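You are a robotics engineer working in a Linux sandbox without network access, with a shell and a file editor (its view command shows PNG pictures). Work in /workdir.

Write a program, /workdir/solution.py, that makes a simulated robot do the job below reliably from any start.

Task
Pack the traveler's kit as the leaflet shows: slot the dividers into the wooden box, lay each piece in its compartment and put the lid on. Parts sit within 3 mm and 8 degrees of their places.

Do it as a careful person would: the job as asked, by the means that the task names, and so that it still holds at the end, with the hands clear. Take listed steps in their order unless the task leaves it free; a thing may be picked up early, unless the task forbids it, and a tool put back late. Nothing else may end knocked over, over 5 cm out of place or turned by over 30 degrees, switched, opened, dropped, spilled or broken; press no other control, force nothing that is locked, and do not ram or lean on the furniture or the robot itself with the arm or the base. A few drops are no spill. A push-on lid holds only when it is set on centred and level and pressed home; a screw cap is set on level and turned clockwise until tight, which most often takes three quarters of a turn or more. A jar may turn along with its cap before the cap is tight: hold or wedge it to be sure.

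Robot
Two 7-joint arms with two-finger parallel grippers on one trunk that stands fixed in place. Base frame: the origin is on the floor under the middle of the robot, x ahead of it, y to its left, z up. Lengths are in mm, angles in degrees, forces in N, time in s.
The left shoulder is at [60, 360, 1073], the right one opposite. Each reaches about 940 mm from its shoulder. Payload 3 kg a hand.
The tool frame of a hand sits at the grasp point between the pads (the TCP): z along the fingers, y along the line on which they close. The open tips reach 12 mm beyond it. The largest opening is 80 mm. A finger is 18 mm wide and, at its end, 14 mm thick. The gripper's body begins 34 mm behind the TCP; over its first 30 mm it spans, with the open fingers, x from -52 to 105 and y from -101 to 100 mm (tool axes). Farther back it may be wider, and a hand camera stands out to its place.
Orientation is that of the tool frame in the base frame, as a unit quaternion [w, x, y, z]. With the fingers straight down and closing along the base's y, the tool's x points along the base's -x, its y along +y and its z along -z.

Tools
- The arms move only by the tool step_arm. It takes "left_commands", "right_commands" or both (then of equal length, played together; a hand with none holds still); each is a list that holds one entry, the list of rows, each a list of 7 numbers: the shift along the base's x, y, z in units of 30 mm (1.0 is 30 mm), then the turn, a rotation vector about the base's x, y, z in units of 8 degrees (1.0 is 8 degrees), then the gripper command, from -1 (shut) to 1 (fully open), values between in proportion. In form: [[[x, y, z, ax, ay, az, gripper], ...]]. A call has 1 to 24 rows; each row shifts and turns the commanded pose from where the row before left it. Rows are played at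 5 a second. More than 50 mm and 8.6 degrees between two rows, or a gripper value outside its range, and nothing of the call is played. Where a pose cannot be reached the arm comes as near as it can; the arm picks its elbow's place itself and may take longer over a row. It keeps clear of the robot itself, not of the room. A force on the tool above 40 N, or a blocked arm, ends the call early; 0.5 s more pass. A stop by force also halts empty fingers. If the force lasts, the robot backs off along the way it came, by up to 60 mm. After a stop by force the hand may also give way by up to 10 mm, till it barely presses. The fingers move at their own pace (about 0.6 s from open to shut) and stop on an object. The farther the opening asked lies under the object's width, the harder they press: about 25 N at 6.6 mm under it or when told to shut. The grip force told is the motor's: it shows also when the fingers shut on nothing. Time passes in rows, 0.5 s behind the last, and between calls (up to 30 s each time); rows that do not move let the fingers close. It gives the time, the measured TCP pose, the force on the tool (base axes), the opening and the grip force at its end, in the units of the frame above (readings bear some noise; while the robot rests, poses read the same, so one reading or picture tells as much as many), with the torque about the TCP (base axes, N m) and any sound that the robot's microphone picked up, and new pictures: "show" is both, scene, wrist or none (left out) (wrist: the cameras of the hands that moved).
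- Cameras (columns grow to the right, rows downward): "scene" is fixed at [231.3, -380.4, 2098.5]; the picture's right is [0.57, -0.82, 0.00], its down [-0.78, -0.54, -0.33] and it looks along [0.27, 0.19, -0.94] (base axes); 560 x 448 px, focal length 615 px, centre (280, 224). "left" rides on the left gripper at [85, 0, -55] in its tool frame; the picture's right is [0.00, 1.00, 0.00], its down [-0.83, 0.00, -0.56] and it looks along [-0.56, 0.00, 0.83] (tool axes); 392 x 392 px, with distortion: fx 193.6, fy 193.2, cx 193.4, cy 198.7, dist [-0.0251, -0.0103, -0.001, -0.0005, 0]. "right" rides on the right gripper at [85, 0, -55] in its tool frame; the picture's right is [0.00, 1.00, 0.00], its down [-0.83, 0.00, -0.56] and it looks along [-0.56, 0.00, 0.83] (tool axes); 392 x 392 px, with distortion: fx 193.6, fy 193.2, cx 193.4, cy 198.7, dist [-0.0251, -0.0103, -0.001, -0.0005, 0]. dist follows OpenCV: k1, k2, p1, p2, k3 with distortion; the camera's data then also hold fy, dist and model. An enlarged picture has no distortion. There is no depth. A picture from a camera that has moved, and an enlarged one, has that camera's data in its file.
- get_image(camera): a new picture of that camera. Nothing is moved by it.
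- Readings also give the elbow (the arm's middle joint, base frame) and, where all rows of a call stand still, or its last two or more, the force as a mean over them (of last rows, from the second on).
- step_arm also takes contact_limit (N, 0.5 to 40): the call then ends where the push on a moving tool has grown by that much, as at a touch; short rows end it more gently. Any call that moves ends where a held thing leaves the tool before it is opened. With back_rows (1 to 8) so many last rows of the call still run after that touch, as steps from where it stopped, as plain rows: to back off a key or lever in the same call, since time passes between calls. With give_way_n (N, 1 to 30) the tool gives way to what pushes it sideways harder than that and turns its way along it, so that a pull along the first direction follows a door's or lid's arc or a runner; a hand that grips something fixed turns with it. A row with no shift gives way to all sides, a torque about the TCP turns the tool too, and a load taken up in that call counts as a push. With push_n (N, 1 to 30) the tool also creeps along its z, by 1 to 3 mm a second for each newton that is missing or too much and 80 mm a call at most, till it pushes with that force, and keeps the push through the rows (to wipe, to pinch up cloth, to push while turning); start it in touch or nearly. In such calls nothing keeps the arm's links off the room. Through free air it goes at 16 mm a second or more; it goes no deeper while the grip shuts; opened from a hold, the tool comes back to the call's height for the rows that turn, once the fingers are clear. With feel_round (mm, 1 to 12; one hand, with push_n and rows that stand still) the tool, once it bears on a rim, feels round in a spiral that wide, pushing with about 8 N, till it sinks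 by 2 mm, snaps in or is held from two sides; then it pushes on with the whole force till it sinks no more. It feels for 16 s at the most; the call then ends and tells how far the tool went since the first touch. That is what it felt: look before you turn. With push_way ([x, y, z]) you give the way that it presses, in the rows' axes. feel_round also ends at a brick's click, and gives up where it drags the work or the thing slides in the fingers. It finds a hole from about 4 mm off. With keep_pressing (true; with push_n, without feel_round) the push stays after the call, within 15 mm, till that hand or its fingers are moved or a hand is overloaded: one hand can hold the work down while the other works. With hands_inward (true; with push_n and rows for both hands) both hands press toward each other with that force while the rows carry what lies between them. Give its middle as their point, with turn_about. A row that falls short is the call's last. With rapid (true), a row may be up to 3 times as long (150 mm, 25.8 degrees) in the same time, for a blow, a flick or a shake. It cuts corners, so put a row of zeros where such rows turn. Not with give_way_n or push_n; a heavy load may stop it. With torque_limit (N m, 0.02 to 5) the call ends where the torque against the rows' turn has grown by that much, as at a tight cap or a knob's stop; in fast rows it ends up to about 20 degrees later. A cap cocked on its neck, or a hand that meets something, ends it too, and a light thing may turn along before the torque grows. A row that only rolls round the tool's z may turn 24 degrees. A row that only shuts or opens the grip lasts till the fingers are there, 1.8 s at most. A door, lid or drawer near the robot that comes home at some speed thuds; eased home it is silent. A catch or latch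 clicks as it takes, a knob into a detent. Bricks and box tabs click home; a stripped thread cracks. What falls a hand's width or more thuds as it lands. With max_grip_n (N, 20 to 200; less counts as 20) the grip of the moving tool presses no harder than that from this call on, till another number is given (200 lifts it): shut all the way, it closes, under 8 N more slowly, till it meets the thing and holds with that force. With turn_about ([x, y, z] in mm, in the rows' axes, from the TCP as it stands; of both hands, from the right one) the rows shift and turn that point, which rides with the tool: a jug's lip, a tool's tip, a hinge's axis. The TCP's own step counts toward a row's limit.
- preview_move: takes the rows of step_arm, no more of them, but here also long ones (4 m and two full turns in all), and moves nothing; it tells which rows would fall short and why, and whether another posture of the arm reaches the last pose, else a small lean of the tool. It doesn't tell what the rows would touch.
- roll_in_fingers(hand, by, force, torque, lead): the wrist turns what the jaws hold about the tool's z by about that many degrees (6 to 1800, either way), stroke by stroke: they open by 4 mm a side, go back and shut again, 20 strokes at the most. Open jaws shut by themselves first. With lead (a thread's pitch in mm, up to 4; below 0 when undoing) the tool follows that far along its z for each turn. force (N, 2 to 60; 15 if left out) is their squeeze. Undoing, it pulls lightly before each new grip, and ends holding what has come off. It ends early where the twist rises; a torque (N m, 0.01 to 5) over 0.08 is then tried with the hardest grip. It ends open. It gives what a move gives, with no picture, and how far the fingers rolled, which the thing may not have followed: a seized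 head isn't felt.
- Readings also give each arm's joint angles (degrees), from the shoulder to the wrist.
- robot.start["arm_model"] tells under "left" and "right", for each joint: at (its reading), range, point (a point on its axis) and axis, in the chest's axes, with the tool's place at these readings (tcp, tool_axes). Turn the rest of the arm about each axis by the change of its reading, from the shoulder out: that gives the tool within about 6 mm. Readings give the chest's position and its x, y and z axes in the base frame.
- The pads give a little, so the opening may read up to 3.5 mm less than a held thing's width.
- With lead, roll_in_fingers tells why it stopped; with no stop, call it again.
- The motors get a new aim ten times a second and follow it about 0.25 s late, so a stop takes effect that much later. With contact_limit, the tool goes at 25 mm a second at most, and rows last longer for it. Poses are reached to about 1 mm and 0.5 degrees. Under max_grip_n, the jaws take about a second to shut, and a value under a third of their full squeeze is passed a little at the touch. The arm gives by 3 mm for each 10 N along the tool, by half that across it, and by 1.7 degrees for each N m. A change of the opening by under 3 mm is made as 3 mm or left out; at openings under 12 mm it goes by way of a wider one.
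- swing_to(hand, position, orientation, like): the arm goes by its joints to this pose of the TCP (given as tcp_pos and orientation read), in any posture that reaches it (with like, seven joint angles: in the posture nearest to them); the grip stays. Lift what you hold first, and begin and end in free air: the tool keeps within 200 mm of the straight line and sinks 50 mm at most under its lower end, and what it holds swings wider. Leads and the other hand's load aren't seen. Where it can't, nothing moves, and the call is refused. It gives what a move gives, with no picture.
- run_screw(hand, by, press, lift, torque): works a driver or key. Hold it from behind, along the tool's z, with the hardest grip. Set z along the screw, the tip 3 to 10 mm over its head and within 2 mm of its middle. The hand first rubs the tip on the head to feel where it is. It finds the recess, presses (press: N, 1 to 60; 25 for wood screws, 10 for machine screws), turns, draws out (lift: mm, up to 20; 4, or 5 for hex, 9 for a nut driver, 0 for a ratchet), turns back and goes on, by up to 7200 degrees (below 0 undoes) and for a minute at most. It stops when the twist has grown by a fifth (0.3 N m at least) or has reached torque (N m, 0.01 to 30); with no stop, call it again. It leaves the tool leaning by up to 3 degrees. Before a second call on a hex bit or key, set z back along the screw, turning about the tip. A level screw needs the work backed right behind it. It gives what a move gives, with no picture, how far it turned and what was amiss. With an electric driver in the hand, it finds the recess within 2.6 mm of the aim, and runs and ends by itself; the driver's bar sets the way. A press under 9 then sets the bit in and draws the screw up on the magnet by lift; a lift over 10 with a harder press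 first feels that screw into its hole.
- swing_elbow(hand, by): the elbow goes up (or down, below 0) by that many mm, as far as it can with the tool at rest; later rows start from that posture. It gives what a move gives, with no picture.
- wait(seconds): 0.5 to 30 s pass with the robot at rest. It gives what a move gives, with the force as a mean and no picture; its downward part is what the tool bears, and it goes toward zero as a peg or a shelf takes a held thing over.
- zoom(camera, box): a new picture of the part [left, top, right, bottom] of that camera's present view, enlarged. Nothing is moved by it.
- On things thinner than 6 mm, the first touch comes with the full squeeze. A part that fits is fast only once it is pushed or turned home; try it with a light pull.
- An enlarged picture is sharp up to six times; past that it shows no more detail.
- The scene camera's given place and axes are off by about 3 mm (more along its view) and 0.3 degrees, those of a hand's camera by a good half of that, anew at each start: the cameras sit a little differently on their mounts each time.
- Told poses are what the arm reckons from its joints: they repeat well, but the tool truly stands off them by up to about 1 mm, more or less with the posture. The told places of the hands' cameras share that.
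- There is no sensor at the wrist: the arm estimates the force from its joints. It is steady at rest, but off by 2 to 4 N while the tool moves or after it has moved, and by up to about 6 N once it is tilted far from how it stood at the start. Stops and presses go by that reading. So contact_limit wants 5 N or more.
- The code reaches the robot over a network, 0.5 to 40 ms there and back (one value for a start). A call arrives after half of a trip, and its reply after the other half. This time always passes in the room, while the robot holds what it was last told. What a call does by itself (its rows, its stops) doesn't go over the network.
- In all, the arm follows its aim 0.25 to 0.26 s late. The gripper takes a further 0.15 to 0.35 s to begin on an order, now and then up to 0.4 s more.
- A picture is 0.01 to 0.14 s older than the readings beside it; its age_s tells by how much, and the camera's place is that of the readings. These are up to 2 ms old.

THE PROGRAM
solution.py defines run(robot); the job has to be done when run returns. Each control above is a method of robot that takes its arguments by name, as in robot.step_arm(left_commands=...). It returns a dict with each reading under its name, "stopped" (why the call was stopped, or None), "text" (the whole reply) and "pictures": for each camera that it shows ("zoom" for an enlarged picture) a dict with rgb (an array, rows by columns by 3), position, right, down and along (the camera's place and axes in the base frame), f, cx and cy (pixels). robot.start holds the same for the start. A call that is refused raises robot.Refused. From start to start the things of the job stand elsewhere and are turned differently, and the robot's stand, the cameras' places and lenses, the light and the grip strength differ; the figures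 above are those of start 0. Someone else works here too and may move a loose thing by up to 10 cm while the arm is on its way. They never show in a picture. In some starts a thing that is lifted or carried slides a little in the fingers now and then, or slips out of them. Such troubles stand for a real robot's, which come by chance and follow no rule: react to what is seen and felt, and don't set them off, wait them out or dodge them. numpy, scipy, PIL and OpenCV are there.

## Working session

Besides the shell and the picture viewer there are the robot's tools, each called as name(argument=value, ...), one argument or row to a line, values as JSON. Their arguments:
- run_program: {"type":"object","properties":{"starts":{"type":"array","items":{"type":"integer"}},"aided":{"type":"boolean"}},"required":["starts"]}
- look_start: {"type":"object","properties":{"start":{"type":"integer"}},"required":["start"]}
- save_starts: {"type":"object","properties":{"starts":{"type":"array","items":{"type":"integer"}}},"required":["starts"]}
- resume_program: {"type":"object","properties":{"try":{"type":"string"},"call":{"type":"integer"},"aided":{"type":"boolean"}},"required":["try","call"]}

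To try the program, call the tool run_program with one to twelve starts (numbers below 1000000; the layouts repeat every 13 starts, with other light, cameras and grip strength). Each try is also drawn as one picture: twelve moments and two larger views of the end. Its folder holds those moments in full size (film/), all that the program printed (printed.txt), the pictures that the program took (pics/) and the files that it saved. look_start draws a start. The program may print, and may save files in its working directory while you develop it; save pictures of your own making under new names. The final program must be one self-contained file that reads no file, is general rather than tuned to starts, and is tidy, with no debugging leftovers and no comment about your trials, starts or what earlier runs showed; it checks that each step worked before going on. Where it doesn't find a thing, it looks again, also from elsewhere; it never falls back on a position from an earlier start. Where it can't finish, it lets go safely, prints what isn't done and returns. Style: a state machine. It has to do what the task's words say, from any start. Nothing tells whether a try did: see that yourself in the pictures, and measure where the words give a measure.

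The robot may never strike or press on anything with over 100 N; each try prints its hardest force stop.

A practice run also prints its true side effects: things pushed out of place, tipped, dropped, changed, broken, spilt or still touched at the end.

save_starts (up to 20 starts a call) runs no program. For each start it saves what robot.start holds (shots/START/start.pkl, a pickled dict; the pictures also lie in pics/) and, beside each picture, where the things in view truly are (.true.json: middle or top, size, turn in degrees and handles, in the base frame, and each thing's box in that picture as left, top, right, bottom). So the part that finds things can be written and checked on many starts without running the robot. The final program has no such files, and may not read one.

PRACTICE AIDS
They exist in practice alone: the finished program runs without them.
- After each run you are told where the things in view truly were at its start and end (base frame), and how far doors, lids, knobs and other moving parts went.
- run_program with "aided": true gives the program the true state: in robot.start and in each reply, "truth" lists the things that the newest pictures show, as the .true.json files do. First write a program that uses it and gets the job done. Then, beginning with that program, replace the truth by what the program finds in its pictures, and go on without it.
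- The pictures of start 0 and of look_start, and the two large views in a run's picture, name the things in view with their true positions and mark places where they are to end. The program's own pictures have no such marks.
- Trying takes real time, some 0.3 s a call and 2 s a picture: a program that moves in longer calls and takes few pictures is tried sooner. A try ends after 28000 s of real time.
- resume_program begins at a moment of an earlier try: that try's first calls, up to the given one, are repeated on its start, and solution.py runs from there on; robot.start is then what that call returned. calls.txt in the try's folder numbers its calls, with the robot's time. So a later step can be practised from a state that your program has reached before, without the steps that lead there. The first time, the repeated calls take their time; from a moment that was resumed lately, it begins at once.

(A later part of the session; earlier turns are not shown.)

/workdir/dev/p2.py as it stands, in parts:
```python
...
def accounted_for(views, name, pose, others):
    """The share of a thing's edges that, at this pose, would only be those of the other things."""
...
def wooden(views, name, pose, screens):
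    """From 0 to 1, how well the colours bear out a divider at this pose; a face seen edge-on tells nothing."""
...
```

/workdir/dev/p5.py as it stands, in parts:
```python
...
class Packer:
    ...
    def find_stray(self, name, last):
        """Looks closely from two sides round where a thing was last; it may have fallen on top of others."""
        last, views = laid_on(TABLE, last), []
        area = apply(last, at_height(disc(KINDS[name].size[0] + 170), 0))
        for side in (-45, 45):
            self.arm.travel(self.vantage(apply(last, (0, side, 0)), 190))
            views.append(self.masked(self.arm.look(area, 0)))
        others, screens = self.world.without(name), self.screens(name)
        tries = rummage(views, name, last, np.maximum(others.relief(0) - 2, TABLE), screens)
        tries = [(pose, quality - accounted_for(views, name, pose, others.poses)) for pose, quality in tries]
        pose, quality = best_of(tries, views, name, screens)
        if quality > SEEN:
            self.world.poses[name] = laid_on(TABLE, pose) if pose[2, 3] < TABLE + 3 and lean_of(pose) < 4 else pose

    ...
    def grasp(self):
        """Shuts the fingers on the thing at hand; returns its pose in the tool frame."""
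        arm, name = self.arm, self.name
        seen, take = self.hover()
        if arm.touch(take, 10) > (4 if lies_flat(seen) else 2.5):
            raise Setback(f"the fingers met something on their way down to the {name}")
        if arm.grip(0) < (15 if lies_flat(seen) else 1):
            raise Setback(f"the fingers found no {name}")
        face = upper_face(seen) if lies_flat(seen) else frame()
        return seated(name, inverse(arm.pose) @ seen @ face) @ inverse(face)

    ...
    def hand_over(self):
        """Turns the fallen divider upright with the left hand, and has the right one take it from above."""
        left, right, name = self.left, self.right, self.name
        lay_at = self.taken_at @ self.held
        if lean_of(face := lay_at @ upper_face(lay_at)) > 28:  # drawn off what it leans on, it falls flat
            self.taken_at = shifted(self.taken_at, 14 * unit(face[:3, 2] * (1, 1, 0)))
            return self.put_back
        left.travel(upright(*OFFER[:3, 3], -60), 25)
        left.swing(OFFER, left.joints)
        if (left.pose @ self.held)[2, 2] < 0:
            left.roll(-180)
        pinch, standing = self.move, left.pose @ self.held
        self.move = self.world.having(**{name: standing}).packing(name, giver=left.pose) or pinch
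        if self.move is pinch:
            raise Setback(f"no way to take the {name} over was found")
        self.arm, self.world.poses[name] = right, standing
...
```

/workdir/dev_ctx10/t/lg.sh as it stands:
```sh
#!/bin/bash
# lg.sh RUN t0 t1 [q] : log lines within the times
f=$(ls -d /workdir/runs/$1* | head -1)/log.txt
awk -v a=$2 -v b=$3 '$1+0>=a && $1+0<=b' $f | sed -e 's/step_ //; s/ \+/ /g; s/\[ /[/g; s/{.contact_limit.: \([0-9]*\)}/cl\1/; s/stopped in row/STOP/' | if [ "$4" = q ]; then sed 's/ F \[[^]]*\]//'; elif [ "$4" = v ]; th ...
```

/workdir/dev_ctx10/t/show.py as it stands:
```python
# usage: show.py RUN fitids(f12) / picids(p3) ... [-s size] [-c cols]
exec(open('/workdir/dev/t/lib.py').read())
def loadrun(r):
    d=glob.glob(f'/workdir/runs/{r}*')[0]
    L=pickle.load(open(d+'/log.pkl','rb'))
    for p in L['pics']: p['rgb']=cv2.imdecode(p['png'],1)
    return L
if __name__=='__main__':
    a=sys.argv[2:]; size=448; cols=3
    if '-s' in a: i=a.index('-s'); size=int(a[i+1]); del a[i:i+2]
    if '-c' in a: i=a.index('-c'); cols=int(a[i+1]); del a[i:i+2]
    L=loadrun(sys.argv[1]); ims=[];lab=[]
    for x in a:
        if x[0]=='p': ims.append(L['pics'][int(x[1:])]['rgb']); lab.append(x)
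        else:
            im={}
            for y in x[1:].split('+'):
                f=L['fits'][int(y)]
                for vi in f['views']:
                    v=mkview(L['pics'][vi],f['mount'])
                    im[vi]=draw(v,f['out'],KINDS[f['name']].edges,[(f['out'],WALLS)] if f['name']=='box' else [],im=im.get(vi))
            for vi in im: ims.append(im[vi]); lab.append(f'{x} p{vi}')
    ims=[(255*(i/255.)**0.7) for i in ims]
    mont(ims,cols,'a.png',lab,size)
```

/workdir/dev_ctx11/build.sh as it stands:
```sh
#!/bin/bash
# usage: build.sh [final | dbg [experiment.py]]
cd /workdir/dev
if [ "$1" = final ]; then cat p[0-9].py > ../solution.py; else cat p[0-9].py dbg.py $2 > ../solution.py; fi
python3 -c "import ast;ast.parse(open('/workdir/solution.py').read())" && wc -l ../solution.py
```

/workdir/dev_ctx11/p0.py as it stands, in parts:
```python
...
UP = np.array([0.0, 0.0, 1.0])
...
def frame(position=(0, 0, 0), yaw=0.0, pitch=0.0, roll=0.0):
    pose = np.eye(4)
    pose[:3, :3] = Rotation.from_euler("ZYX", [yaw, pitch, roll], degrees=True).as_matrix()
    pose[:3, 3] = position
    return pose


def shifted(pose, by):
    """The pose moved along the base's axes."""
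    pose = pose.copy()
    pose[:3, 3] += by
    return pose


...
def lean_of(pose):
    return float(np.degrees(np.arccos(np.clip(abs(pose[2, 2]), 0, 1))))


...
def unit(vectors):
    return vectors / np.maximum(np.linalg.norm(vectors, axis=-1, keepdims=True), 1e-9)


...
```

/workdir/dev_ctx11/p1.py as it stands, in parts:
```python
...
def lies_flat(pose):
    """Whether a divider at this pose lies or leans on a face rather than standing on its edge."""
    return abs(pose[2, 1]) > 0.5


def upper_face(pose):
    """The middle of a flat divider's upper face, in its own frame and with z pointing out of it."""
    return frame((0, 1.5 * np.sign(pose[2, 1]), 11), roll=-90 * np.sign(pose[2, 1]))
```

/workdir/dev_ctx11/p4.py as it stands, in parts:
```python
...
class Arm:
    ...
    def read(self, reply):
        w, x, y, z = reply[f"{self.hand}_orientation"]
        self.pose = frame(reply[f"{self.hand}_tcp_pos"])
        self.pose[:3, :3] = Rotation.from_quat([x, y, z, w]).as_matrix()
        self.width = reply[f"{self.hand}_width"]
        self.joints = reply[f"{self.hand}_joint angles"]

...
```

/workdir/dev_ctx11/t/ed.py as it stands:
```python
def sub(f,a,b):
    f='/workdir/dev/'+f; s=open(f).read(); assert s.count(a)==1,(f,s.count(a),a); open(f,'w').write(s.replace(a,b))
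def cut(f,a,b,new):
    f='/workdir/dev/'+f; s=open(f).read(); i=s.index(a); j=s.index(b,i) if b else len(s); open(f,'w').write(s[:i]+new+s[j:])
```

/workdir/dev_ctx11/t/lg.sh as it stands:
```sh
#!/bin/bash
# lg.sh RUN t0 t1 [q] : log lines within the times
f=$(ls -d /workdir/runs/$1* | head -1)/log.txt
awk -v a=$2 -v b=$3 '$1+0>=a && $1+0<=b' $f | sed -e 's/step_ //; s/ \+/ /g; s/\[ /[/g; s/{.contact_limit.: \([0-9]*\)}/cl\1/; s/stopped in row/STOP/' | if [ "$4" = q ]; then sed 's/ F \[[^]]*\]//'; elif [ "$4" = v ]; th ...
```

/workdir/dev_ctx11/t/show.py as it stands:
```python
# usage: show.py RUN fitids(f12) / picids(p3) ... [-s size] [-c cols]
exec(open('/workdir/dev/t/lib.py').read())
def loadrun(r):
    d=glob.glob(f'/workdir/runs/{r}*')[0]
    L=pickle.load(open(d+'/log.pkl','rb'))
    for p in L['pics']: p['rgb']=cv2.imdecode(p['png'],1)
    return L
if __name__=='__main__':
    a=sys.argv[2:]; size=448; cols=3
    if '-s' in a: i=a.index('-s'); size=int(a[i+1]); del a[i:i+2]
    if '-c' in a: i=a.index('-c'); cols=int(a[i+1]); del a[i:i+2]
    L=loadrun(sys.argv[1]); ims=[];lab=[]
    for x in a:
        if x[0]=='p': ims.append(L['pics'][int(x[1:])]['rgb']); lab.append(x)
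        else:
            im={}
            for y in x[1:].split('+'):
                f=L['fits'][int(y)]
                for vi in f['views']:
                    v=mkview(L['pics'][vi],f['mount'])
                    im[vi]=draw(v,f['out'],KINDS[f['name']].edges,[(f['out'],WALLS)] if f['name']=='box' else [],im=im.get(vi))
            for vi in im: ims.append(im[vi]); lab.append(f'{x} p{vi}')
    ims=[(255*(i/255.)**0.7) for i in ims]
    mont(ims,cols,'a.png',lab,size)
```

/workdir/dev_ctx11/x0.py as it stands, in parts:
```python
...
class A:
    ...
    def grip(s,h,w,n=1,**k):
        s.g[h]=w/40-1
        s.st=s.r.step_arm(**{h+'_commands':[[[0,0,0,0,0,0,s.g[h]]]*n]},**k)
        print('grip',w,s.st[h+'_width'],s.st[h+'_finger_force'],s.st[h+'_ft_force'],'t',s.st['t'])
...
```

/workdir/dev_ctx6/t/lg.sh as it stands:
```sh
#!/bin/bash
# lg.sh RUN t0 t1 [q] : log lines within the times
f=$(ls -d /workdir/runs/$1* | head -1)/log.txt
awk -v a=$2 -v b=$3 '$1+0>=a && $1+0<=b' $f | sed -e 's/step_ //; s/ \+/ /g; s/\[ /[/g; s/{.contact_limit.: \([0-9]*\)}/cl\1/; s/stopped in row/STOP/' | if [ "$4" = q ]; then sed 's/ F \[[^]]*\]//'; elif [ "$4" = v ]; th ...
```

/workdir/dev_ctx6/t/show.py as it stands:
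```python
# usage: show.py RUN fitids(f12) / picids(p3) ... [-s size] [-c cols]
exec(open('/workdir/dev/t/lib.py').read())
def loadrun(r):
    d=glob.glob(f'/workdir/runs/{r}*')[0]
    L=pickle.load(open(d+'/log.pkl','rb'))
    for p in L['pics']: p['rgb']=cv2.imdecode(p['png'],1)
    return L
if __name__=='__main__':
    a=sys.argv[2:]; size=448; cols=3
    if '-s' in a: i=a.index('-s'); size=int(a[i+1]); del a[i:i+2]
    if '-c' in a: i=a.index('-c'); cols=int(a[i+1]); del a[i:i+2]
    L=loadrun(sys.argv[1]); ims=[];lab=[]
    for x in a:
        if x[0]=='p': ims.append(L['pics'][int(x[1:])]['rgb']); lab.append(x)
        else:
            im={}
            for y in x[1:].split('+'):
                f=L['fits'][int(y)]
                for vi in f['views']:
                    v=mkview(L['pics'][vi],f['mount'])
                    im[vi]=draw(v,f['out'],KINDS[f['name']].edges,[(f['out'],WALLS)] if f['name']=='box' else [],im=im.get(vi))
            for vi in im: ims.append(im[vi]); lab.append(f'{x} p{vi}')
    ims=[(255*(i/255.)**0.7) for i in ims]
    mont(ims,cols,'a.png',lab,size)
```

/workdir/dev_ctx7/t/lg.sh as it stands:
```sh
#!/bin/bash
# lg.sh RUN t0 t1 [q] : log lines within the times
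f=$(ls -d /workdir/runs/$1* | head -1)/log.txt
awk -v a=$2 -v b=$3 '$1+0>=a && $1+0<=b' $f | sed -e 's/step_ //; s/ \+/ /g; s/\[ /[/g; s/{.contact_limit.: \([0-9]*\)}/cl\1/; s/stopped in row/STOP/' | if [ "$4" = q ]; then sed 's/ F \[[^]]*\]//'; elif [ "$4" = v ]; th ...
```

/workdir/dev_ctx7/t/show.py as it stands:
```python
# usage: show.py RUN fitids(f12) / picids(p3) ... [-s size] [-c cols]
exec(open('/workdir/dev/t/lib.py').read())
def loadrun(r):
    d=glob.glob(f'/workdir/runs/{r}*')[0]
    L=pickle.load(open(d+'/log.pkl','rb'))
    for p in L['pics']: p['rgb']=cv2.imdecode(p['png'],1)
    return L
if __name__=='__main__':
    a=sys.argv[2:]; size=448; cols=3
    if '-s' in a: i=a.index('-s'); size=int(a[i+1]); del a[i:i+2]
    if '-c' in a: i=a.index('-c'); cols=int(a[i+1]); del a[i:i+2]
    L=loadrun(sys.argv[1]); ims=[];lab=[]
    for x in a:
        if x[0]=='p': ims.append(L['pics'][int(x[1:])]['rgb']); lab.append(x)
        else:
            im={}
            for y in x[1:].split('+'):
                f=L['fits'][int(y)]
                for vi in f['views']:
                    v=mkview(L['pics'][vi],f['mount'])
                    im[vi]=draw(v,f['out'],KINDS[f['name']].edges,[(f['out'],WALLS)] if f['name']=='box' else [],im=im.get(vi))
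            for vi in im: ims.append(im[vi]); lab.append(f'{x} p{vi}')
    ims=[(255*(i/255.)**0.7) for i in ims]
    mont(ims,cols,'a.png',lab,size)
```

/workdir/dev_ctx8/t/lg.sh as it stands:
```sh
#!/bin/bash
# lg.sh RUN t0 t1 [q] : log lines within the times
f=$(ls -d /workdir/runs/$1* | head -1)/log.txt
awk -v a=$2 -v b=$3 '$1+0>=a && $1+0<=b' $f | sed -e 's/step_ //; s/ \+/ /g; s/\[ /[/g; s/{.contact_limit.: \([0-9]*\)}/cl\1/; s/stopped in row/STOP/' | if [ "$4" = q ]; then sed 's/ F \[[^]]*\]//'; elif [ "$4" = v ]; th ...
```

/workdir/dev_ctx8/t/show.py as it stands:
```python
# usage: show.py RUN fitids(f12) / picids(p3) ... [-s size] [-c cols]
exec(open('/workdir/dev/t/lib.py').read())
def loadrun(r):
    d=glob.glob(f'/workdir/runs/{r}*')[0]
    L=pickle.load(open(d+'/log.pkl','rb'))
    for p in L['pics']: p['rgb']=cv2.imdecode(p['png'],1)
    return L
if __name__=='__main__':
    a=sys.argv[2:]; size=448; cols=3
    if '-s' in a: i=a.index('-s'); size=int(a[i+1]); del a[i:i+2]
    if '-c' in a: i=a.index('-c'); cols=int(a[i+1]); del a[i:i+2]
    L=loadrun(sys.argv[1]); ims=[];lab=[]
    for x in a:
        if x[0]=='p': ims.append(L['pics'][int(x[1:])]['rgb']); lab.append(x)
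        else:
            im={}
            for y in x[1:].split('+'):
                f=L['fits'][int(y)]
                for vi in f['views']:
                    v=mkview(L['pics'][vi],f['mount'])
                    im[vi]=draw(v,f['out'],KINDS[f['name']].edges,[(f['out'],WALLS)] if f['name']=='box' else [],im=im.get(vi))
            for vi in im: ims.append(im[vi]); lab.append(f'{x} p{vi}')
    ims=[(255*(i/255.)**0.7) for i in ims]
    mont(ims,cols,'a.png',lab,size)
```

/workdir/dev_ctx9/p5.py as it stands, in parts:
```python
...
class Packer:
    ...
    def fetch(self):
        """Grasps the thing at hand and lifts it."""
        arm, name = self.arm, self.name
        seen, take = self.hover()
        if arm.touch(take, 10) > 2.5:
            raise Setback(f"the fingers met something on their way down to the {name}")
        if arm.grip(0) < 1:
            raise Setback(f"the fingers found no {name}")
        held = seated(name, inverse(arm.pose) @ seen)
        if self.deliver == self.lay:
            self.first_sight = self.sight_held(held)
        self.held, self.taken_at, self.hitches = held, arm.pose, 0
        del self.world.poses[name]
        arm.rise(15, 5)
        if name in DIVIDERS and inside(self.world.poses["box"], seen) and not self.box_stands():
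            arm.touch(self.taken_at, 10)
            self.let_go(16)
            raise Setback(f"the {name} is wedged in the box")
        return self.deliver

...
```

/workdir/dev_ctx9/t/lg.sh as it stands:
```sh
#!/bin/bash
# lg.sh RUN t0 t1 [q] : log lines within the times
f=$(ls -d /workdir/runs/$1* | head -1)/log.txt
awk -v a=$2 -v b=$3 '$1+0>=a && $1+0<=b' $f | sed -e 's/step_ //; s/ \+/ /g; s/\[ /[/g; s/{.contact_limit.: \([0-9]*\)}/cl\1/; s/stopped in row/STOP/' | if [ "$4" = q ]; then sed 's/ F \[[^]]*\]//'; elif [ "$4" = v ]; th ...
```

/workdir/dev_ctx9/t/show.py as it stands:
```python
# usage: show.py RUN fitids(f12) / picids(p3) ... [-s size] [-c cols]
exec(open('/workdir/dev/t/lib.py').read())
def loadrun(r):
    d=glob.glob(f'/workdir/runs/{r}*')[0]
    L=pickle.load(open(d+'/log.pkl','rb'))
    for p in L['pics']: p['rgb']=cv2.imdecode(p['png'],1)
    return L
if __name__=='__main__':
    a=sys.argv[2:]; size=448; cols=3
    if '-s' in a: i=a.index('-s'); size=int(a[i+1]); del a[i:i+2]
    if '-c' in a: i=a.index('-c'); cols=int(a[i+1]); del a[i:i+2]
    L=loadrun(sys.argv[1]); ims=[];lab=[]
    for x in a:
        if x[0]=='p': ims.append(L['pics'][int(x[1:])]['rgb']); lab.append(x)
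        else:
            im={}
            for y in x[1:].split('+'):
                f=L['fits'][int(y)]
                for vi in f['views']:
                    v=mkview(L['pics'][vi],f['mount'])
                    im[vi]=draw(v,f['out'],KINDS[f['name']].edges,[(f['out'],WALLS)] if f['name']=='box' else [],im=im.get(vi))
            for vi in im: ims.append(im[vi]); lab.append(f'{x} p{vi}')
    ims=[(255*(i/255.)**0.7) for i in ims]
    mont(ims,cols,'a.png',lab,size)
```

```bash
cd /workdir; python3 - <<'E'
exec(open('/workdir/dev/t/ed.py').read())
sub('p5.py','''        tries = [(pose, quality - accounted_for(views, name, pose, others.poses)) for pose, quality in tries]
''','''        tries = [(pose, (quality - accounted_for(views, name, pose, others.poses)) * wooden(views, name, pose, screens))
                 for pose, quality in tries]
''')
sub('p5.py','''        if arm.grip(0) < (15 if lies_flat(seen) else 1):''','''        if arm.grip(0) < 1:''')
sub('p5.py','''        if lean_of(face := lay_at @ upper_face(lay_at)) > 28:  # drawn off what it leans on, it falls flat
            self.taken_at = shifted(self.taken_at, 14 * unit(face[:3, 2] * (1, 1, 0)))
            return self.put_back
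''','''        face, on_edge = lay_at @ upper_face(lay_at), left.width < 15
        if on_edge or lean_of(face) > 28:  # drawn off what it leans on, and tipped if need be, it falls flat
            away = unit(face[:3, 2] * (1, 1, 0))
            tip = -12 * on_edge * np.copysign(1, away @ self.taken_at[:3, 1])
            self.taken_at = shifted(self.taken_at, 14 * away + 3 * on_edge * UP) @ frame(roll=tip)
            return self.put_back
''')
E
awk 'length>120' dev/p?.py; cat dev/inj2.py; dev/build.sh dbg inj2.py; cat dev/t/simplan.py | head -40
```

```text
MOST_SETBACKS = 8
_run0 = _run
def experiment(robot):
    rng = np.random.default_rng(int(abs(robot.start['left_tcp_pos'][0]) * 10 + abs(robot.start['right_tcp_pos'][1]) * 1000))
    for n in DIVIDERS: _INJ.append([n, 'level', int(rng.integers(3, 12))])
    print(str([i[2] for i in _INJ]))
    ch = Packer.choose
    def choose(s):
        if not s.unchecked and s.todo[0] == 'bee tin': print('dividers done'); s.todo = []; return s.finish
        return ch(s)
    Packer.choose = choose
    _run0(robot)
2377 ../solution.py
# runs the real state machine with teleporting actions, noise and random shoves
exec(open('/workdir/dev/t/plan.py').read().split("\nif __name__")[0])
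class Sim(Packer):
    def __init__(s,w,rng,shove):
        s.world=w; s.rng=rng; s.log=[]; s.shove=shove
        s.todo,s.unchecked,s.passed=list(PLACES),[],set(); s.arranged,s.box_goal,s.to_clear=False,None,[]
        s.name=s.move=s.deliver=s.held=None; s.setbacks,s.attempts,s.corrections,s.doubts=0,Counter(),Counter(),Counter()
        s.arm=type('A',(),dict(calibrated=True))(); s.true={n:p.copy() for n,p in w.poses.items()}
    def use(s,h): pass
    def noisy(s,n): s.world.poses[n]=s.true[n]@frame((*s.rng.normal(0,.7,2),0),s.rng.normal(0,.3))
    def inspect(s,n): s.noisy(n)
    def do_shove(s,n):
        for _ in range(300):
            p=shifted(s.true[n],s.rng.uniform(50,100)*heading(s.rng.uniform(0,360)))@frame(yaw=s.rng.uniform(-15,15))
            others=s.world.without(n,*(s.packed() if n=='box' else []))
            m=np.zeros(SHAPE,np.uint8); paint(m,footprint(n,p,8),1); m=m>0
            if (others.relief(0)[m]<TABLE+2).all() and (s.world.inset[m]>0).all() and p[1,3]>s.world.wall+55 and reach_to(p)<900:
                s.true[n]=p; s.log.append(f'SHOVE {n[:5]}->{p[:2,3].round()}'); return True
    def fetch(s):
        if s.shove and s.name==s.shove[0]:
            n=s.shove[1]; s.shove=None
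            if s.do_shove(n): return s.survey
        return s.deliver
    def survey(s):
        for n in s.true:
            if n not in s.packed(): s.noisy(n)
        s.set_box(s.world.poses['box']); s.arranged=False; return s.choose
    def stage(s):
        m,n=s.move,s.name; tw=s.world.fetching(n)[0][3]
        s.true[n]=s.world.poses[n]=laid_on(740,m.leave@inverse(m.take)@s.world.poses[n]@frame(yaw=tw)); s.log.append(f'stage {n[:4]} t{lean_of(m.take):.0f}'); return s.choose
    def drag(s):
        m,n=s.move,s.name; s.true[n]=s.world.poses[n]=m.leave@inverse(m.take)@s.world.poses[n]; s.log.append(f'PULL {n[:4]} t{lean_of(m.take):.0f}'); return s.choose
    def slide_box(s):
        if not s.world.sliding(s.box_goal): raise Setback('no way to box')
        s.log.append('slide'); s.true['box']=s.box_goal@frame((*s.rng.normal(0,1.5,2),0),s.rng.normal(0,.5)); s.set_box(s.true['box']); s.box_goal=None; return s.choose
    def lay(s): s.todo.remove(s.name); s.set_box(s.world.poses['box']); return s.choose
    level=lay
    def fit_lid(s):
        m=s.move; held=inverse(m.take)@s.world.poses['lid']; s.held=held; w=s.world.without('lid')
        over=s.tool_for(s.place_of_held(),35); t=w.peephole(m.hand,over,held); s.held=None
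```

run_program(
  starts=[131,137],
  aided=true,
)

```text
start 131: the program ran to its end; ended at 655 s after 376 calls; force stops 0; side effects: none; picture: runs/048_start131/film.png
truly, at the start (base frame, mm): keepsake box middle [795.0, -131.0, 760.0], turned -92.0 degrees; long divider middle [671.0, 136.0, 755.0], turned -79.0 degrees; short divider middle [605.0, 123.0, 755.0], turned -79.0 degrees; short divider middle [638.0, 130.0, 755.0], turned -79.0 degrees; bee seal tin middle [896.0, -335.0, 748.0], turned 111.0 degrees; tree seal tin middle [833.0, -459.0, 748.0], turned 161.0 degrees; teal washi tape middle [913.0, -122.0, 747.0], turned 162.0 degrees; postage stamp box middle [613.0, -37.0, 748.0], turned -133.0 degrees; pink ticket bundle middle [627.0, -424.0, 748.0], turned 36.0 degrees; manila tag bundle middle [781.0, -364.0, 747.0], turned -44.0 degrees; red washi tape middle [600.0, -257.0, 747.0], turned -128.0 degrees; little brass key middle [671.0, -240.0, 753.0], turned -73.0 degrees; keepsake box lid middle [824.0, 148.0, 756.0], turned -105.0 degrees; key rest middle [670.0, -239.0, 745.0], turned -73.0 degrees; divider rest middle [638.0, 130.0, 746.0], turned -79.0 degrees; teal box inner wall middle [735.0, 327.0, 741.0], turned to -0.0 degrees (shut 90.0, open 0.0)
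truly, at the end (base frame, mm): keepsake box middle [739.0, -132.0, 760.0], turned -52.0 degrees; long divider middle [657.0, 101.0, 753.0], turned -81.0 degrees; short divider middle [605.0, 123.0, 755.0], turned -79.0 degrees; short divider middle [637.0, 130.0, 755.0], turned -79.0 degrees; bee seal tin middle [896.0, -335.0, 748.0], turned 111.0 degrees; tree seal tin middle [833.0, -459.0, 748.0], turned 161.0 degrees; teal washi tape middle [913.0, -122.0, 747.0], turned 162.0 degrees; postage stamp box middle [613.0, -37.0, 748.0], turned -133.0 degrees; pink ticket bundle middle [627.0, -424.0, 748.0], turned 36.0 degrees; manila tag bundle middle [781.0, -364.0, 747.0], turned -44.0 degrees; red washi tape middle [600.0, -257.0, 747.0], turned -128.0 degrees; little brass key middle [671.0, -240.0, 753.0], turned -73.0 degrees; keepsake box lid middle [824.0, 148.0, 756.0], turned -105.0 degrees; key rest middle [670.0, -239.0, 745.0], turned -73.0 degrees; teal box left front ear middle [607.0, 387.0, 741.0], turned to -0.0 degrees (shut 90.0, open 0.0); teal box left side middle [606.0, 489.0, 741.0], turned to 0.0 degrees (shut 90.0, open 0.0)
truly, parts that move: teal box inner wall turns from 90 (shut) to 0 (open) degrees: -0 at the start, -0 to -0 on the way, -0 at the end; teal box left front ear turns from 90 (shut) to 0 (open) degrees: -0 at the start, -0 to -0 on the way, -0 at the end; teal box left side turns from 90 (shut) to 0 (open) degrees: 0 at the start, 0 to 0 on the way, 0 at the end; teal box wall top turns from 90 (shut) to 0 (open) degrees: -0 at the start, -0 to -0 on the way, -0 at the end
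[5, 4, 5]
123 Setback: the held thing slipped out of the fingers.
180 Setback: no way to the long divider was found.
233 Setback: no way to the long divider was found.
287 Setback: no way to the long divider was found.
404 Setback: the first short divider was not found.
469 Setback: no way to the long divider was found.
524 Setback: no way to the long divider was found.
577 Setback: no way to the long divider was found.
648 Setback: the fingers found no long divider.
Not done: long divider, first short divider, second short divider, bee tin, tree tin, teal tape, stamp box, pi
pics 77 cpu 260

start 137: the program ran to its end; ended at 870 s after 480 calls; force stops 0; side effects: kb long on the floor; picture: runs/048_start137/film.png
truly, at the start (base frame, mm): keepsake box middle [782.0, -127.0, 760.0], turned -89.0 degrees; long divider middle [643.0, 134.0, 755.0], turned -95.0 degrees; short divider middle [575.0, 140.0, 755.0], turned -95.0 degrees; short divider middle [609.0, 137.0, 755.0], turned -95.0 degrees; bee seal tin middle [587.0, -448.0, 748.0], turned 6.0 degrees; tree seal tin middle [695.0, -289.0, 748.0], turned 170.0 degrees; teal washi tape middle [873.0, -305.0, 747.0], turned 47.0 degrees; postage stamp box middle [664.0, -152.0, 748.0], turned 18.0 degrees; pink ticket bundle middle [615.0, -364.0, 748.0], turned 23.0 degrees; manila tag bundle middle [720.0, -385.0, 747.0], turned -167.0 degrees; red washi tape middle [933.0, -458.0, 747.0], turned -34.0 degrees; little brass key middle [598.0, -66.0, 753.0], turned -65.0 degrees; keepsake box lid middle [792.0, 138.0, 756.0], turned -83.0 degrees; divider rest middle [609.0, 137.0, 746.0], turned -95.0 degrees; key rest middle [597.0, -65.0, 745.0], turned -65.0 degrees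; teal box inner wall middle [735.0, 327.0, 741.0], turned to -0.0 degrees (shut 90.0, open 0.0)
truly, at the end (base frame, mm): keepsake box middle [774.0, -127.0, 760.0], turned -74.0 degrees; long divider middle [482.0, 30.0, 1.0], turned -109.0 degrees; short divider middle [575.0, 141.0, 755.0], turned -96.0 degrees; short divider middle [609.0, 137.0, 755.0], turned -96.0 degrees; bee seal tin middle [587.0, -448.0, 748.0], turned 6.0 degrees; tree seal tin middle [695.0, -289.0, 748.0], turned 170.0 degrees; teal washi tape middle [873.0, -305.0, 747.0], turned 47.0 degrees; postage stamp box middle [664.0, -152.0, 748.0], turned 18.0 degrees; pink ticket bundle middle [615.0, -364.0, 748.0], turned 23.0 degrees; manila tag bundle middle [720.0, -385.0, 747.0], turned -167.0 degrees; red washi tape middle [933.0, -458.0, 747.0], turned -34.0 degrees; little brass key middle [598.0, -66.0, 753.0], turned -65.0 degrees; keepsake box lid middle [792.0, 138.0, 756.0], turned -83.0 degrees; teal box left front ear middle [607.0, 387.0, 741.0], turned to -0.0 degrees (shut 90.0, open 0.0); teal box left side middle [606.0, 489.0, 741.0], turned to 0.0 degrees (shut 90.0, open 0.0); key rest middle [597.0, -65.0, 745.0], turned -65.0 degrees
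truly, parts that move: teal box inner wall turns from 90 (shut) to 0 (open) degrees: -0 at the start, -0 to -0 on the way, -0 at the end; teal box left front ear turns from 90 (shut) to 0 (open) degrees: -0 at the start, -0 to -0 on the way, -0 at the end; teal box left side turns from 90 (shut) to 0 (open) degrees: 0 at the start, 0 to 0 on the way, 0 at the end; teal box front wall turns from 90 (shut) to 0 (open) degrees: -0 at the start, -0 to -0 on the way, -0 at the end; teal box wall top turns from 90 (shut) to 0 (open) degrees: -0 at the start, -0 to -0 on the way, -0 at the end
[8, 7, 4]
110 Setback: the held thing slipped out of the fingers.
183 Setback: the held thing slipped out of the fingers.
263 Setback: the held thing slipped out of the fingers.
353 Setback: the long divider was not found.
449 Setback: the long divider was not found.
550 Setback: the long divider was not found.
647 Setback: the long divider was not found.
742 Setback: the long divider was not found.
842 Setback: the long divider was not found.
Not done: long divider, first short divider, second short divider, bee tin, tree tin, teal tape, stamp box, pi
pics 94 cpu 344
```

```bash
cd /workdir; W=175 dev/t/lg.sh 048_start137 95 112 q| head -30; echo; W=175 dev/t/lg.sh 048_start137 140 265 q | grep -v "fit.* \(pink\|stamp\|teal\|red\|tree\|bee\|manila\|key\|lid\|divider rest\)" | grep -v "1085\.\|1084\." | head -90
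```

```text
 97.2 #59 r n10 [647.9, 137.2, 910.8] yaw 40.0 lean 0.2 w 23.6 q [40, 52, 0, 63, 0, 65, 0, -167] 
 98.2 sign long divider 0.075
 98.2 ident25 long divider v[10] q0.96 [643.2 133.5 744. ] -95.4/0.0 moved [0.3 0.3 0. ] 0.0 err [0.2 -0.5 0. ] -0.4 tilt 0
 98.2 STATE plan_packing long divider
 98.2 STATE fetch long divider
 100.6 #62 r n8 [640.3, 108.5, 910.2] yaw 84.5 lean 0.1 w 39.6 q [33, 46, 8, 74, -7, 61, -42, -194] 
 101.7 #63 swing r n0 [640.4, 108.4, 910.2] yaw 84.4 lean 0.1 w 39.6 q [44, 46, -7, 74, 5, 61, -48, -171] 
 102.9 #64 r n3 [640.9, 108.2, 828.6] yaw 84.4 lean 0.1 w 39.6 q [43, 53, -6, 74, 5, 54, -48, -161] 
 103.9 fit26 long divider v[11] q0.96 [643.4 133.5 744. ] -95.4/0.0 moved [0. 0.1 0. ] 0.0 err [0.4 -0.5 0. ] -0.4 tilt 0
 105.1 #67 r n3 [641.0, 107.6, 785.9] yaw 84.4 lean 0.1 w 15.7 q [42, 57, -5, 73, 5, 50, -48, -156] 
 106.8 #68 r n6 [640.7, 107.7, 767.5] yaw 84.4 lean 0.1 w 15.7 q [42, 59, -5, 72, 5, 49, -48, -154] cl10 
 107.9 #69 r n1 [640.7, 107.7, 767.4] yaw 84.4 lean 0.1 w 2.5 q [42, 59, -5, 72, 5, 49, -48, -154] 
 109.2 #70 r n4 [641.1, 108.4, 782.5] yaw 84.4 lean 0.1 w 2.5 q [42, 58, -5, 72, 5, 50, -48, -156] 
 109.2 STATE level long divider
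 110.3 #71 r n3 [640.7, 108.0, 831.0] yaw 84.4 lean 0.1 w 0.0 q [42, 52, -5, 74, 4, 54, -48, -163] STOP 3 (right hand): the held thing left the tool; the commanded pose is now
 110.3 SETBACK the held thing slipped out of the fingers
 110.3 >> Setback: the held thing slipped out of the fingers.
 110.3 STATE recover long divider
 111.4 #72 r n3 [640.9, 108.2, 831.5] yaw 84.4 lean 0.1 w 0.0 q [42, 52, -5, 74, 4, 54, -48, -163] 

 141.9 #93 r n5 [624.9, 163.0, 930.1] yaw 42.7 lean 0.0 w 79.9 q [48, 51, -9, 62, 8, 67, -3, -147] 
 144.0 #96 r n3 [667.9, 113.3, 930.5] yaw 38.1 lean 0.0 w 79.9 q [44, 51, -10, 62, 8, 67, -4, -164] 
 145.1 rummage41 long divider v[15, 16] q0.80 [642.7 135.7 745.6] -96.8/2.8 moved [-1.5 -0.9 5.6] -1.2 err [-0.3 2.2 1.6] -0.8 tilt 0
 145.1 rummage42 long divider v[15, 16] q0.43 [667. 135.7 768.5] 84.2/75.4 moved [-4. 23.3 28.5] 179.8 err [13.4 2.7 10.7] -179.8 tilt 0
 164.6 #99 r n2 [646.4, 138.8, 930.3] yaw 40.5 lean 0.1 w 79.9 q [46, 51, -9, 62, 8, 67, -3, -156] 
 165.4 #100 r n1 [646.9, 138.4, 910.8] yaw 40.5 lean 0.0 w 79.9 q [46, 52, -9, 63, 8, 65, -4, -154] 
 166.4 sign long divider 0.056
 166.4 ident43 long divider v[17] q0.96 [642.7 135.2 745.6] -96.4/2.8 moved [0.5 0.1 0. ] 0.4 err [-0.2 1.7 1.6] -0.4 tilt 0
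 166.4 STATE choose long divider
 167.7 #103 r n1 [646.9, 138.5, 910.4] yaw 40.5 lean 0.0 w 79.9 q [46, 52, -9, 63, 8, 65, -4, -154] 
 168.7 sign long divider 0.055
 168.7 ident44 long divider v[18] q0.95 [642.7 135.3 745.6] -96.4/2.8 moved [-0. -0. 0.] 0.0 err [-0.2 1.8 1.6] -0.4 tilt 0
 168.7 STATE plan_packing long divider
 168.7 STATE fetch long divider
 170.9 #106 r n8 [640.1, 110.1, 910.2] yaw 83.6 lean 2.8 w 40.0 q [43, 47, -5, 71, 2, 64, -45, -170] 
 172.0 #107 r n3 [639.9, 110.6, 828.8] yaw 83.5 lean 2.8 w 40.0 q [42, 54, -4, 71, 1, 57, -44, -160] 
 173.0 fit45 long divider v[19] q0.96 [642.8 135.2 745.6] -95.6/2.8 moved [0. 0.1 -0. ] 0.7 err [-0.2 1.8 1.6] 0.4 tilt 0
 174.2 #110 r n3 [640.3, 110.7, 788.3] yaw 84.5 lean 2.8 w 16.0 q [42, 58, -3, 70, 1, 54, -45, -156] 
 175.9 #111 r n6 [640.1, 110.6, 769.8] yaw 84.5 lean 2.8 w 16.0 q [42, 60, -3, 68, 1, 53, -45, -154] cl10 
 177.0 #112 r n1 [640.0, 110.7, 769.9] yaw 84.5 lean 2.8 w 2.3 q [42, 60, -3, 68, 1, 53, -45, -154] 
 178.3 #113 r n4 [639.9, 110.6, 784.9] yaw 84.5 lean 2.8 w 2.3 q [42, 59, -3, 70, 1, 54, -45, -156] 
 178.3 STATE level long divider
 179.4 #114 r n3 [640.5, 110.1, 830.9] yaw 84.5 lean 2.9 w 2.3 q [42, 54, -3, 71, 0, 57, -45, -162] 
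 179.4 INJECT ['long divider', 'level', -6]
 182.8 SETBACK the held thing slipped out of the fingers
 182.8 >> Setback: the held thing slipped out of the fingers.
 182.8 STATE recover long divider
 184.0 #117 r n3 [648.9, 78.2, 831.7] yaw 86.9 lean 2.4 w 0.0 q [39, 51, -3, 77, 0, 54, -50, -176] 
 185.5 #118 r n3 [648.9, 78.3, 831.7] yaw 86.9 lean 2.4 w 16.0 q [39, 51, -3, 77, 0, 54, -50, -176] 
 186.2 #119 r n1 [648.9, 78.3, 831.7] yaw 86.9 lean 2.4 w 16.0 q [39, 51, -3, 77, 0, 54, -50, -176] 
 186.9 #120 r n1 [648.9, 78.3, 831.7] yaw 86.9 lean 2.4 w 16.0 q [39, 51, -3, 77, 0, 54, -50, -176] 
 186.9 STATE survey long divider
 200.1 fit46 box v[20, 21, 22] q0.98 [774.3 -127.2 739.9] 105.9/0.0 moved [-2.1 4.4 -0.1] 0.9 err [0.3 -0.2 -0.1] 179.9 tilt 0
 200.1 dividers {'first': [608.0, 137.0, 84.0], 'secon': [576.0, 140.0, 84.0]}
 210.8 #137 r n5 [640.4, 134.3, 931.1] yaw 40.6 lean 0.2 w 79.7 q [46, 49, -9, 66, 8, 66, -4, -158] 
 212.8 #140 r n2 [683.1, 92.9, 931.1] yaw 36.2 lean 0.2 w 79.7 q [42, 51, -10, 62, 9, 68, -4, -172] 
 213.8 rummage58 long divider v[23, 24] q0.53 [695.7 110.2 736. ] -85.1/26.5 moved [-9.6 45. -4. ] 8.0 err [10.8 3.8 1.8] -0.1 tilt 102
 213.8 rummage59 long divider v[23, 24] q0.86 [670.3 105.4 742.3] -85.3/89.1 moved [-3.4 19.8 2.3] 7.8 err [1.2 0.3 -1.9] -0.3 tilt 102
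 233.1 #143 r n1 [672.6, 106.9, 929.7] yaw 37.1 lean 0.1 w 79.7 q [43, 51, -10, 62, 8, 68, -3, -167] 
 233.8 #144 r n1 [672.4, 107.2, 910.4] yaw 37.1 lean 0.1 w 79.7 q [43, 52, -10, 63, 8, 66, -3, -165] 
 234.8 fit60 long divider v[25] q0.55 [669.4 105.1 742.3] -85.2/89.1 moved [0.2 0. -0.9] 0.0 err [0.4 0. -1.9] -0.2 tilt 102
 234.8 STATE choose long divider
 236.1 #147 r n1 [672.4, 107.2, 910.0] yaw 37.2 lean 0.1 w 79.7 q [43, 52, -10, 63, 8, 66, -3, -165] 
 237.1 fit61 long divider v[26] q0.55 [669.5 105.2 742.3] -85.2/89.1 moved [-0.1 -0. 0. ] -0.0 err [0.4 0.1 -1.9] -0.2 tilt 102
 237.1 STATE plan_packing long divider
 238.7 #150 r n4 [672.8, 106.9, 1019.4] yaw 37.1 lean 0.1 w 79.7 q [42, 48, -9, 54, 7, 79, -2, -175] 
 240.8 #151 r n8 [576.0, -116.3, 1019.6] yaw 19.0 lean 0.4 w 79.7 q [43, 7, -19, 118, 3, 55, 4, -299] 
 242.0 #152 swing r n0 [576.5, -116.6, 1020.0] yaw 18.5 lean 0.2 w 79.7 q [28, 7, -3, 118, 0, 55, 6, -307] 
 244.1 #153 r n8 [479.8, -340.0, 1020.1] yaw 0.1 lean 0.3 w 79.7 q [15, -19, -13, 146, -5, 52, 6, -384] 
 244.1 STATE fetch long divider
 246.3 #154 l n8 [559.2, 216.9, 1050.3] yaw -42.8 lean 0.2 w 40.0 q [17, -4, -1, 126, 0, 58, -27, 343] 
 248.4 #155 l n8 [688.3, 4.5, 1049.7] yaw -85.4 lean 0.2 w 40.0 q [24, 34, 8, 74, -5, 73, -54, 251] 
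 250.3 #156 l n7 [688.3, 4.1, 827.4] yaw -85.1 lean 0.0 w 40.0 q [24, 48, 7, 83, -7, 49, -52, 233] 
 251.3 fit62 long divider v[27] q0.96 [669.3 105.2 742.3] -85.0/89.1 moved [0. -0. -0.1] 0.0 err [0.3 0.1 -1.9] -0.0 tilt 102
 252.7 #159 l n4 [688.8, 4.0, 769.5] yaw -85.1 lean 0.2 w 31.0 q [25, 55, 5, 81, -6, 45, -52, 223] 
 254.4 #160 l n6 [689.1, 3.7, 752.3] yaw -85.1 lean 0.2 w 31.0 q [25, 57, 5, 80, -6, 44, -52, 221] cl10 
 255.5 #161 l n1 [689.2, 3.6, 752.3] yaw -85.1 lean 0.2 w 20.5 q [25, 57, 5, 80, -6, 44, -52, 221] 
 256.8 #162 l n4 [689.3, 4.3, 766.7] yaw -85.1 lean 0.2 w 20.5 q [25, 55, 5, 81, -6, 45, -52, 223] 
 256.8 STATE hand_over long divider
 259.9 #163 l n13 [688.9, 4.6, 1009.2] yaw -85.1 lean 0.2 w 20.5 q [24, 35, 8, 78, -5, 68, -53, 250] 
 261.4 #164 l n5 [600.0, 29.9, 1009.3] yaw -60.0 lean 0.0 w 20.5 q [26, 18, 6, 104, -2, 58, -27, 275] 
 262.8 #165 swing l n0 [567.1, 7.7, 974.0] yaw -52.7 lean 12.6 w 0.0 q [23, 20, 10, 105, 9, 60, -26, 274] stopped (left hand): the held thing left the tool; the commanded pose
 262.8 SETBACK the held thing slipped out of the fingers
 262.8 >> Setback: the held thing slipped out of the fingers.
 262.8 STATE recover long divider
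 263.9 #166 l n3 [566.5, 6.6, 974.5] yaw -52.8 lean 12.5 w 0.0 q [23, 20, 10, 105, 9, 60, -26, 274] 
```

```bash
cd /workdir; grep "rummage\|fit.* long\|ident.* long\|STATE plan\|STATE slide\|SETB" runs/048_start131/log.txt | cut -c1-170 | sed 's/ \+/ /g' | head -50; grep -n "rummage" runs/048_start131/log.txt | head -2 | cut -c1-60
```

```text
 60.0 ident22 long divider v[6] q0.94 [671.2 136.4 744. ] -78.6/0.0 moved [ 0.5 -0.8 0. ] 179.9 err [0.2 0.4 0. ] 0.4 tilt 0
 60.0 STATE slide_box 
 107.1 ident26 long divider v[10] q0.93 [671. 136.3 744. ] -78.6/0.0 moved [ 0. -0.2 0. ] 0.0 err [0. 0.3 0. ] 0.4 tilt 0
 107.1 STATE plan_packing long divider
 113.0 fit27 long divider v[11] q0.98 [671.2 136.4 744. ] -78.5/0.0 moved [-0. 0.2 0. ] 0.1 err [0.2 0.4 0. ] 0.5 tilt 0
 123.2 SETBACK the held thing slipped out of the fingers
 155.4 rummage39 long divider v[15, 16] q0.51 [640.8 116. 739.6] -80.3/0.8 moved [-19.5 -27.3 -0.4] -4.5 err [-16.2 14.9 -2.4] 0.7 tilt 90
 155.4 rummage40 long divider v[15, 16] q0.84 [667.7 100.8 755.1] -79.5/79.4 moved [ 1.9 -4.9 15.1] -3.7 err [ 0.1 -2. 0.1] 1.5 tilt 90
 176.3 fit41 long divider v[17] q0.69 [668. 100.4 755.1] -79.6/79.4 moved [ 0.5 0. -0.2] -0.0 err [ 0.4 -2.5 0.1] 1.4 tilt 90
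 180.5 fit42 long divider v[18] q0.69 [668.1 100.4 755.1] -79.7/79.4 moved [ 0. 0. -0.1] -0.0 err [ 0.5 -2.5 0.1] 1.3 tilt 90
 180.5 STATE plan_packing long divider
 180.5 STATE plan_clearing long divider
 180.5 SETBACK no way to the long divider was found
 207.9 rummage54 long divider v[22, 23] q0.52 [647.9 65.7 745.8] -78.2/2.2 moved [ 31. -32.7 5.8] -2.4 err [ -9. -35.7 3.8] 2.8 tilt 90
 207.9 rummage55 long divider v[22, 23] q0.86 [667.6 101.6 754.6] -79.7/80.1 moved [ 1.1 -4.8 14.6] -3.9 err [-0. -1.2 -0.3] 1.3 tilt 90
 228.5 fit56 long divider v[24] q0.69 [668. 101. 754.7] -79.9/80.1 moved [ 0.7 0. -0.3] -0.0 err [ 0.4 -1.8 -0.2] 1.1 tilt 90
 232.7 fit57 long divider v[25] q0.70 [668. 101. 754.7] -79.9/80.1 moved [-0. 0. -0.] -0.0 err [ 0.4 -1.8 -0.2] 1.1 tilt 90
 232.7 STATE plan_packing long divider
 232.7 STATE plan_clearing long divider
 232.7 SETBACK no way to the long divider was found
 261.3 rummage69 long divider v[29, 30] q0.46 [641.1 114.2 740.8] -79.1/1.8 moved [-17.6 -27.4 0.8] -3.3 err [-15.8 12.8 -1.2] 1.9 tilt 90
 261.3 rummage70 long divider v[29, 30] q0.90 [667.2 99.8 756.2] -78.8/80.7 moved [ 2.7 -5.7 16.2] -3.0 err [-0.5 -3.1 1.4] 2.2 tilt 90
 282.6 fit71 long divider v[31] q0.71 [667.6 99.4 756.2] -79.0/80.7 moved [ 0.5 0. -0.4] 0.0 err [-0. -3.5 1.4] 2.0 tilt 90
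 286.9 fit72 long divider v[32] q0.71 [667.6 99.4 756.2] -79.0/80.7 moved [-0. 0. 0.1] 0.0 err [-0.1 -3.5 1.4] 2.0 tilt 90
 286.9 STATE plan_packing long divider
 286.9 STATE plan_clearing long divider
 286.9 SETBACK no way to the long divider was found
 315.7 rummage84 long divider v[36, 37] q0.52 [640.9 115.1 739.3] -80.2/1.0 moved [-18.5 -27.4 -0.7] -4.5 err [-16.1 13.9 -2.7] 0.8 tilt 90
 315.7 rummage85 long divider v[36, 37] q0.90 [666.9 100.2 757.1] -78.9/81.1 moved [ 2.3 -5.8 17.1] -3.1 err [-0.8 -2.7 2.4] 2.1 tilt 90
 337.0 rummage86 first short divider v[38, 39] q0.23 [637.9 115.2 756.7] 100.8/2.7 moved [-23.4 41. 16.7] -2.9 err [ 0.8 -14.3 12.6] 179.8 tilt 8
 337.0 rummage87 first short divider v[38, 39] q0.01 [638.3 112. 767.5] -79.0/45.7 moved [-26.6 41.3 27.5] 177.3 err [ 9.1 -16.7 4.8] -0.0 tilt 8
 381.6 rummage99 long divider v[44, 45] q0.52 [641.7 109.5 739.8] -80.4/0.3 moved [-12.9 -28. -0.2] -4.6 err [-15.3 8.4 -2.2] 0.6 tilt 90
 381.6 rummage100 long divider v[44, 45] q0.91 [668.1 101.6 754.1] -80.1/75.9 moved [ 1.2 -4.3 14.1] -4.3 err [ 0.6 -1.1 -1.6] 0.9 tilt 90
 403.6 rummage101 first short divider v[46, 47] q0.42 [641.4 143.8 746.7] 101.3/25.0 moved [ 3.6 30.7 6.7] -2.4 err [-0.2 13. 1.7] -179.7 tilt 8
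 403.6 rummage102 first short divider v[46, 47] q0.43 [634. 142.8 765.2] -78.6/57.4 moved [ 4.3 38.1 25.2] 177.7 err [-12.1 11. 4.3] 0.4 tilt 8
 403.6 SETBACK the first short divider was not found
 443.5 rummage114 long divider v[51, 52] q0.51 [639.9 119.4 740.3] -80.1/2.0 moved [-23. -27.3 0.3] -4.4 err [-17. 18.1 -1.7] 0.9 tilt 90
 443.5 rummage115 long divider v[51, 52] q0.86 [667.4 102.1 754.9] -79.8/81.8 moved [ 0.6 -4.9 14.9] -4.1 err [-0.3 -0.8 0.4] 1.2 tilt 90
 464.9 fit116 long divider v[53] q0.74 [668.1 101.8 755. ] -80.3/81.8 moved [ 0.5 -0. -0.6] -0.0 err [ 0.4 -1. 0.4] 0.7 tilt 90
 469.3 fit117 long divider v[54] q0.76 [668.1 101.8 755. ] -80.4/81.8 moved [-0. 0. 0.] -0.0 err [ 0.4 -1. 0.4] 0.6 tilt 90
 469.3 STATE plan_packing long divider
 469.3 STATE plan_clearing long divider
 469.3 SETBACK no way to the long divider was found
 498.3 rummage129 long divider v[58, 59] q0.51 [640.4 116.1 740.7] -80.3/1.2 moved [-19.6 -27.6 0.7] -4.5 err [-16.6 14.9 -1.3] 0.7 tilt 90
 498.3 rummage130 long divider v[58, 59] q0.87 [667.4 101.8 755.4] -79.7/80.6 moved [ 0.8 -5. 15.4] -3.9 err [-0.3 -1.1 0.6] 1.3 tilt 90
 519.8 fit131 long divider v[60] q0.68 [667.8 101.3 755.5] -80.0/80.6 moved [ 0.6 -0. -0.4] -0.0 err [ 0.2 -1.5 0.7] 1.0 tilt 90
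 524.1 fit132 long divider v[61] q0.70 [667.7 101.2 755.5] -80.0/80.6 moved [0.1 0. 0.1] 0.0 err [ 0. -1.6 0.7] 1.0 tilt 90
 524.1 STATE plan_packing long divider
 524.1 STATE plan_clearing long divider
 524.1 SETBACK no way to the long divider was found
123: 155.4   rummage39 long divider v[15, 16] q0.51 [640.8 1
124: 155.4   rummage40 long divider v[15, 16] q0.84 [667.7 1
```

```bash
cd /workdir; tail -32 runs/048_start131/log.txt | cut -c1-150 | sed 's/ \+/ /g; s/ F \[.*q \[[^]]*\]//' | tail -22; python3 dev/t/show.py 048_start131 f41 p15 -s 600 -c 2
```

```text
 631.4 STATE plan_packing long divider
 632.8 #361 step_ r n4 [673.2, 105.5, 1020.0] yaw 37.3 lean 0.1 w 79.9 
 635.0 #362 step_ r n8 [576.3, -117.2, 1020.0] yaw 18.6 lean 0.0 w 79.9 
 637.2 #363 step_ r n8 [479.1, -340.2, 1019.9] yaw 0.0 lean 0.3 w 79.9 
 638.0 #364 swing r n0 [479.9, -340.9, 1020.2] yaw 0.1 lean 0.2 w 79.9 
 638.0 STATE fetch long divider
 639.9 #365 step_ l n7 [533.9, 313.3, 1050.2] yaw -39.8 lean 2.6 w 40.1 
 641.8 #366 step_ l n7 [637.6, 197.1, 1049.9] yaw -79.4 lean 5.4 w 40.1 
 643.7 #367 step_ l n7 [638.3, 197.6, 828.4] yaw -79.2 lean 5.4 w 40.1 
 644.7 fit163 long divider v[76] q0.77 [669.1 100.6 761.3] -80.8/82.1 moved [ 0.3 -0. -2.1] 0.0 err [ 1.3 -2. 6.8] 0.2 tilt 90
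 645.7 #370 step_ l n2 [642.2, 198.4, 798.6] yaw -80.6 lean 5.7 w 30.9 
 647.4 #371 step_ l n6 [641.8, 198.6, 780.1] yaw -80.6 lean 5.7 w 30.9 {'contact_limit': 10} 
 648.5 #372 step_ l n1 [641.8, 198.6, 780.1] yaw -80.6 lean 5.7 w 0.0 
 648.5 SETBACK the fingers found no long divider
 648.5 >> Setback: the fingers found no long divider.
 648.5 STATE recover long divider
 648.5 STATE finish long divider
 650.8 #373 step_ l n9 [642.1, 198.8, 1050.1] yaw -80.6 lean 5.7 w 0.0 
 652.7 #374 step_ l n7 [535.7, 314.5, 1049.6] yaw -40.1 lean 2.9 w 0.0 
 654.7 #375 step_ l n7 [429.2, 431.0, 1049.7] yaw 0.1 lean 0.0 w 0.0 
 655.5 #376 swing l n0 [430.0, 430.1, 1050.0] yaw -0.0 lean 0.2 w 0.0 
 655.5 >> Not done: long divider, first short divider, second short divider, bee tin, tree tin, teal tape, stamp box, pink tickets, manila tags, red t
```

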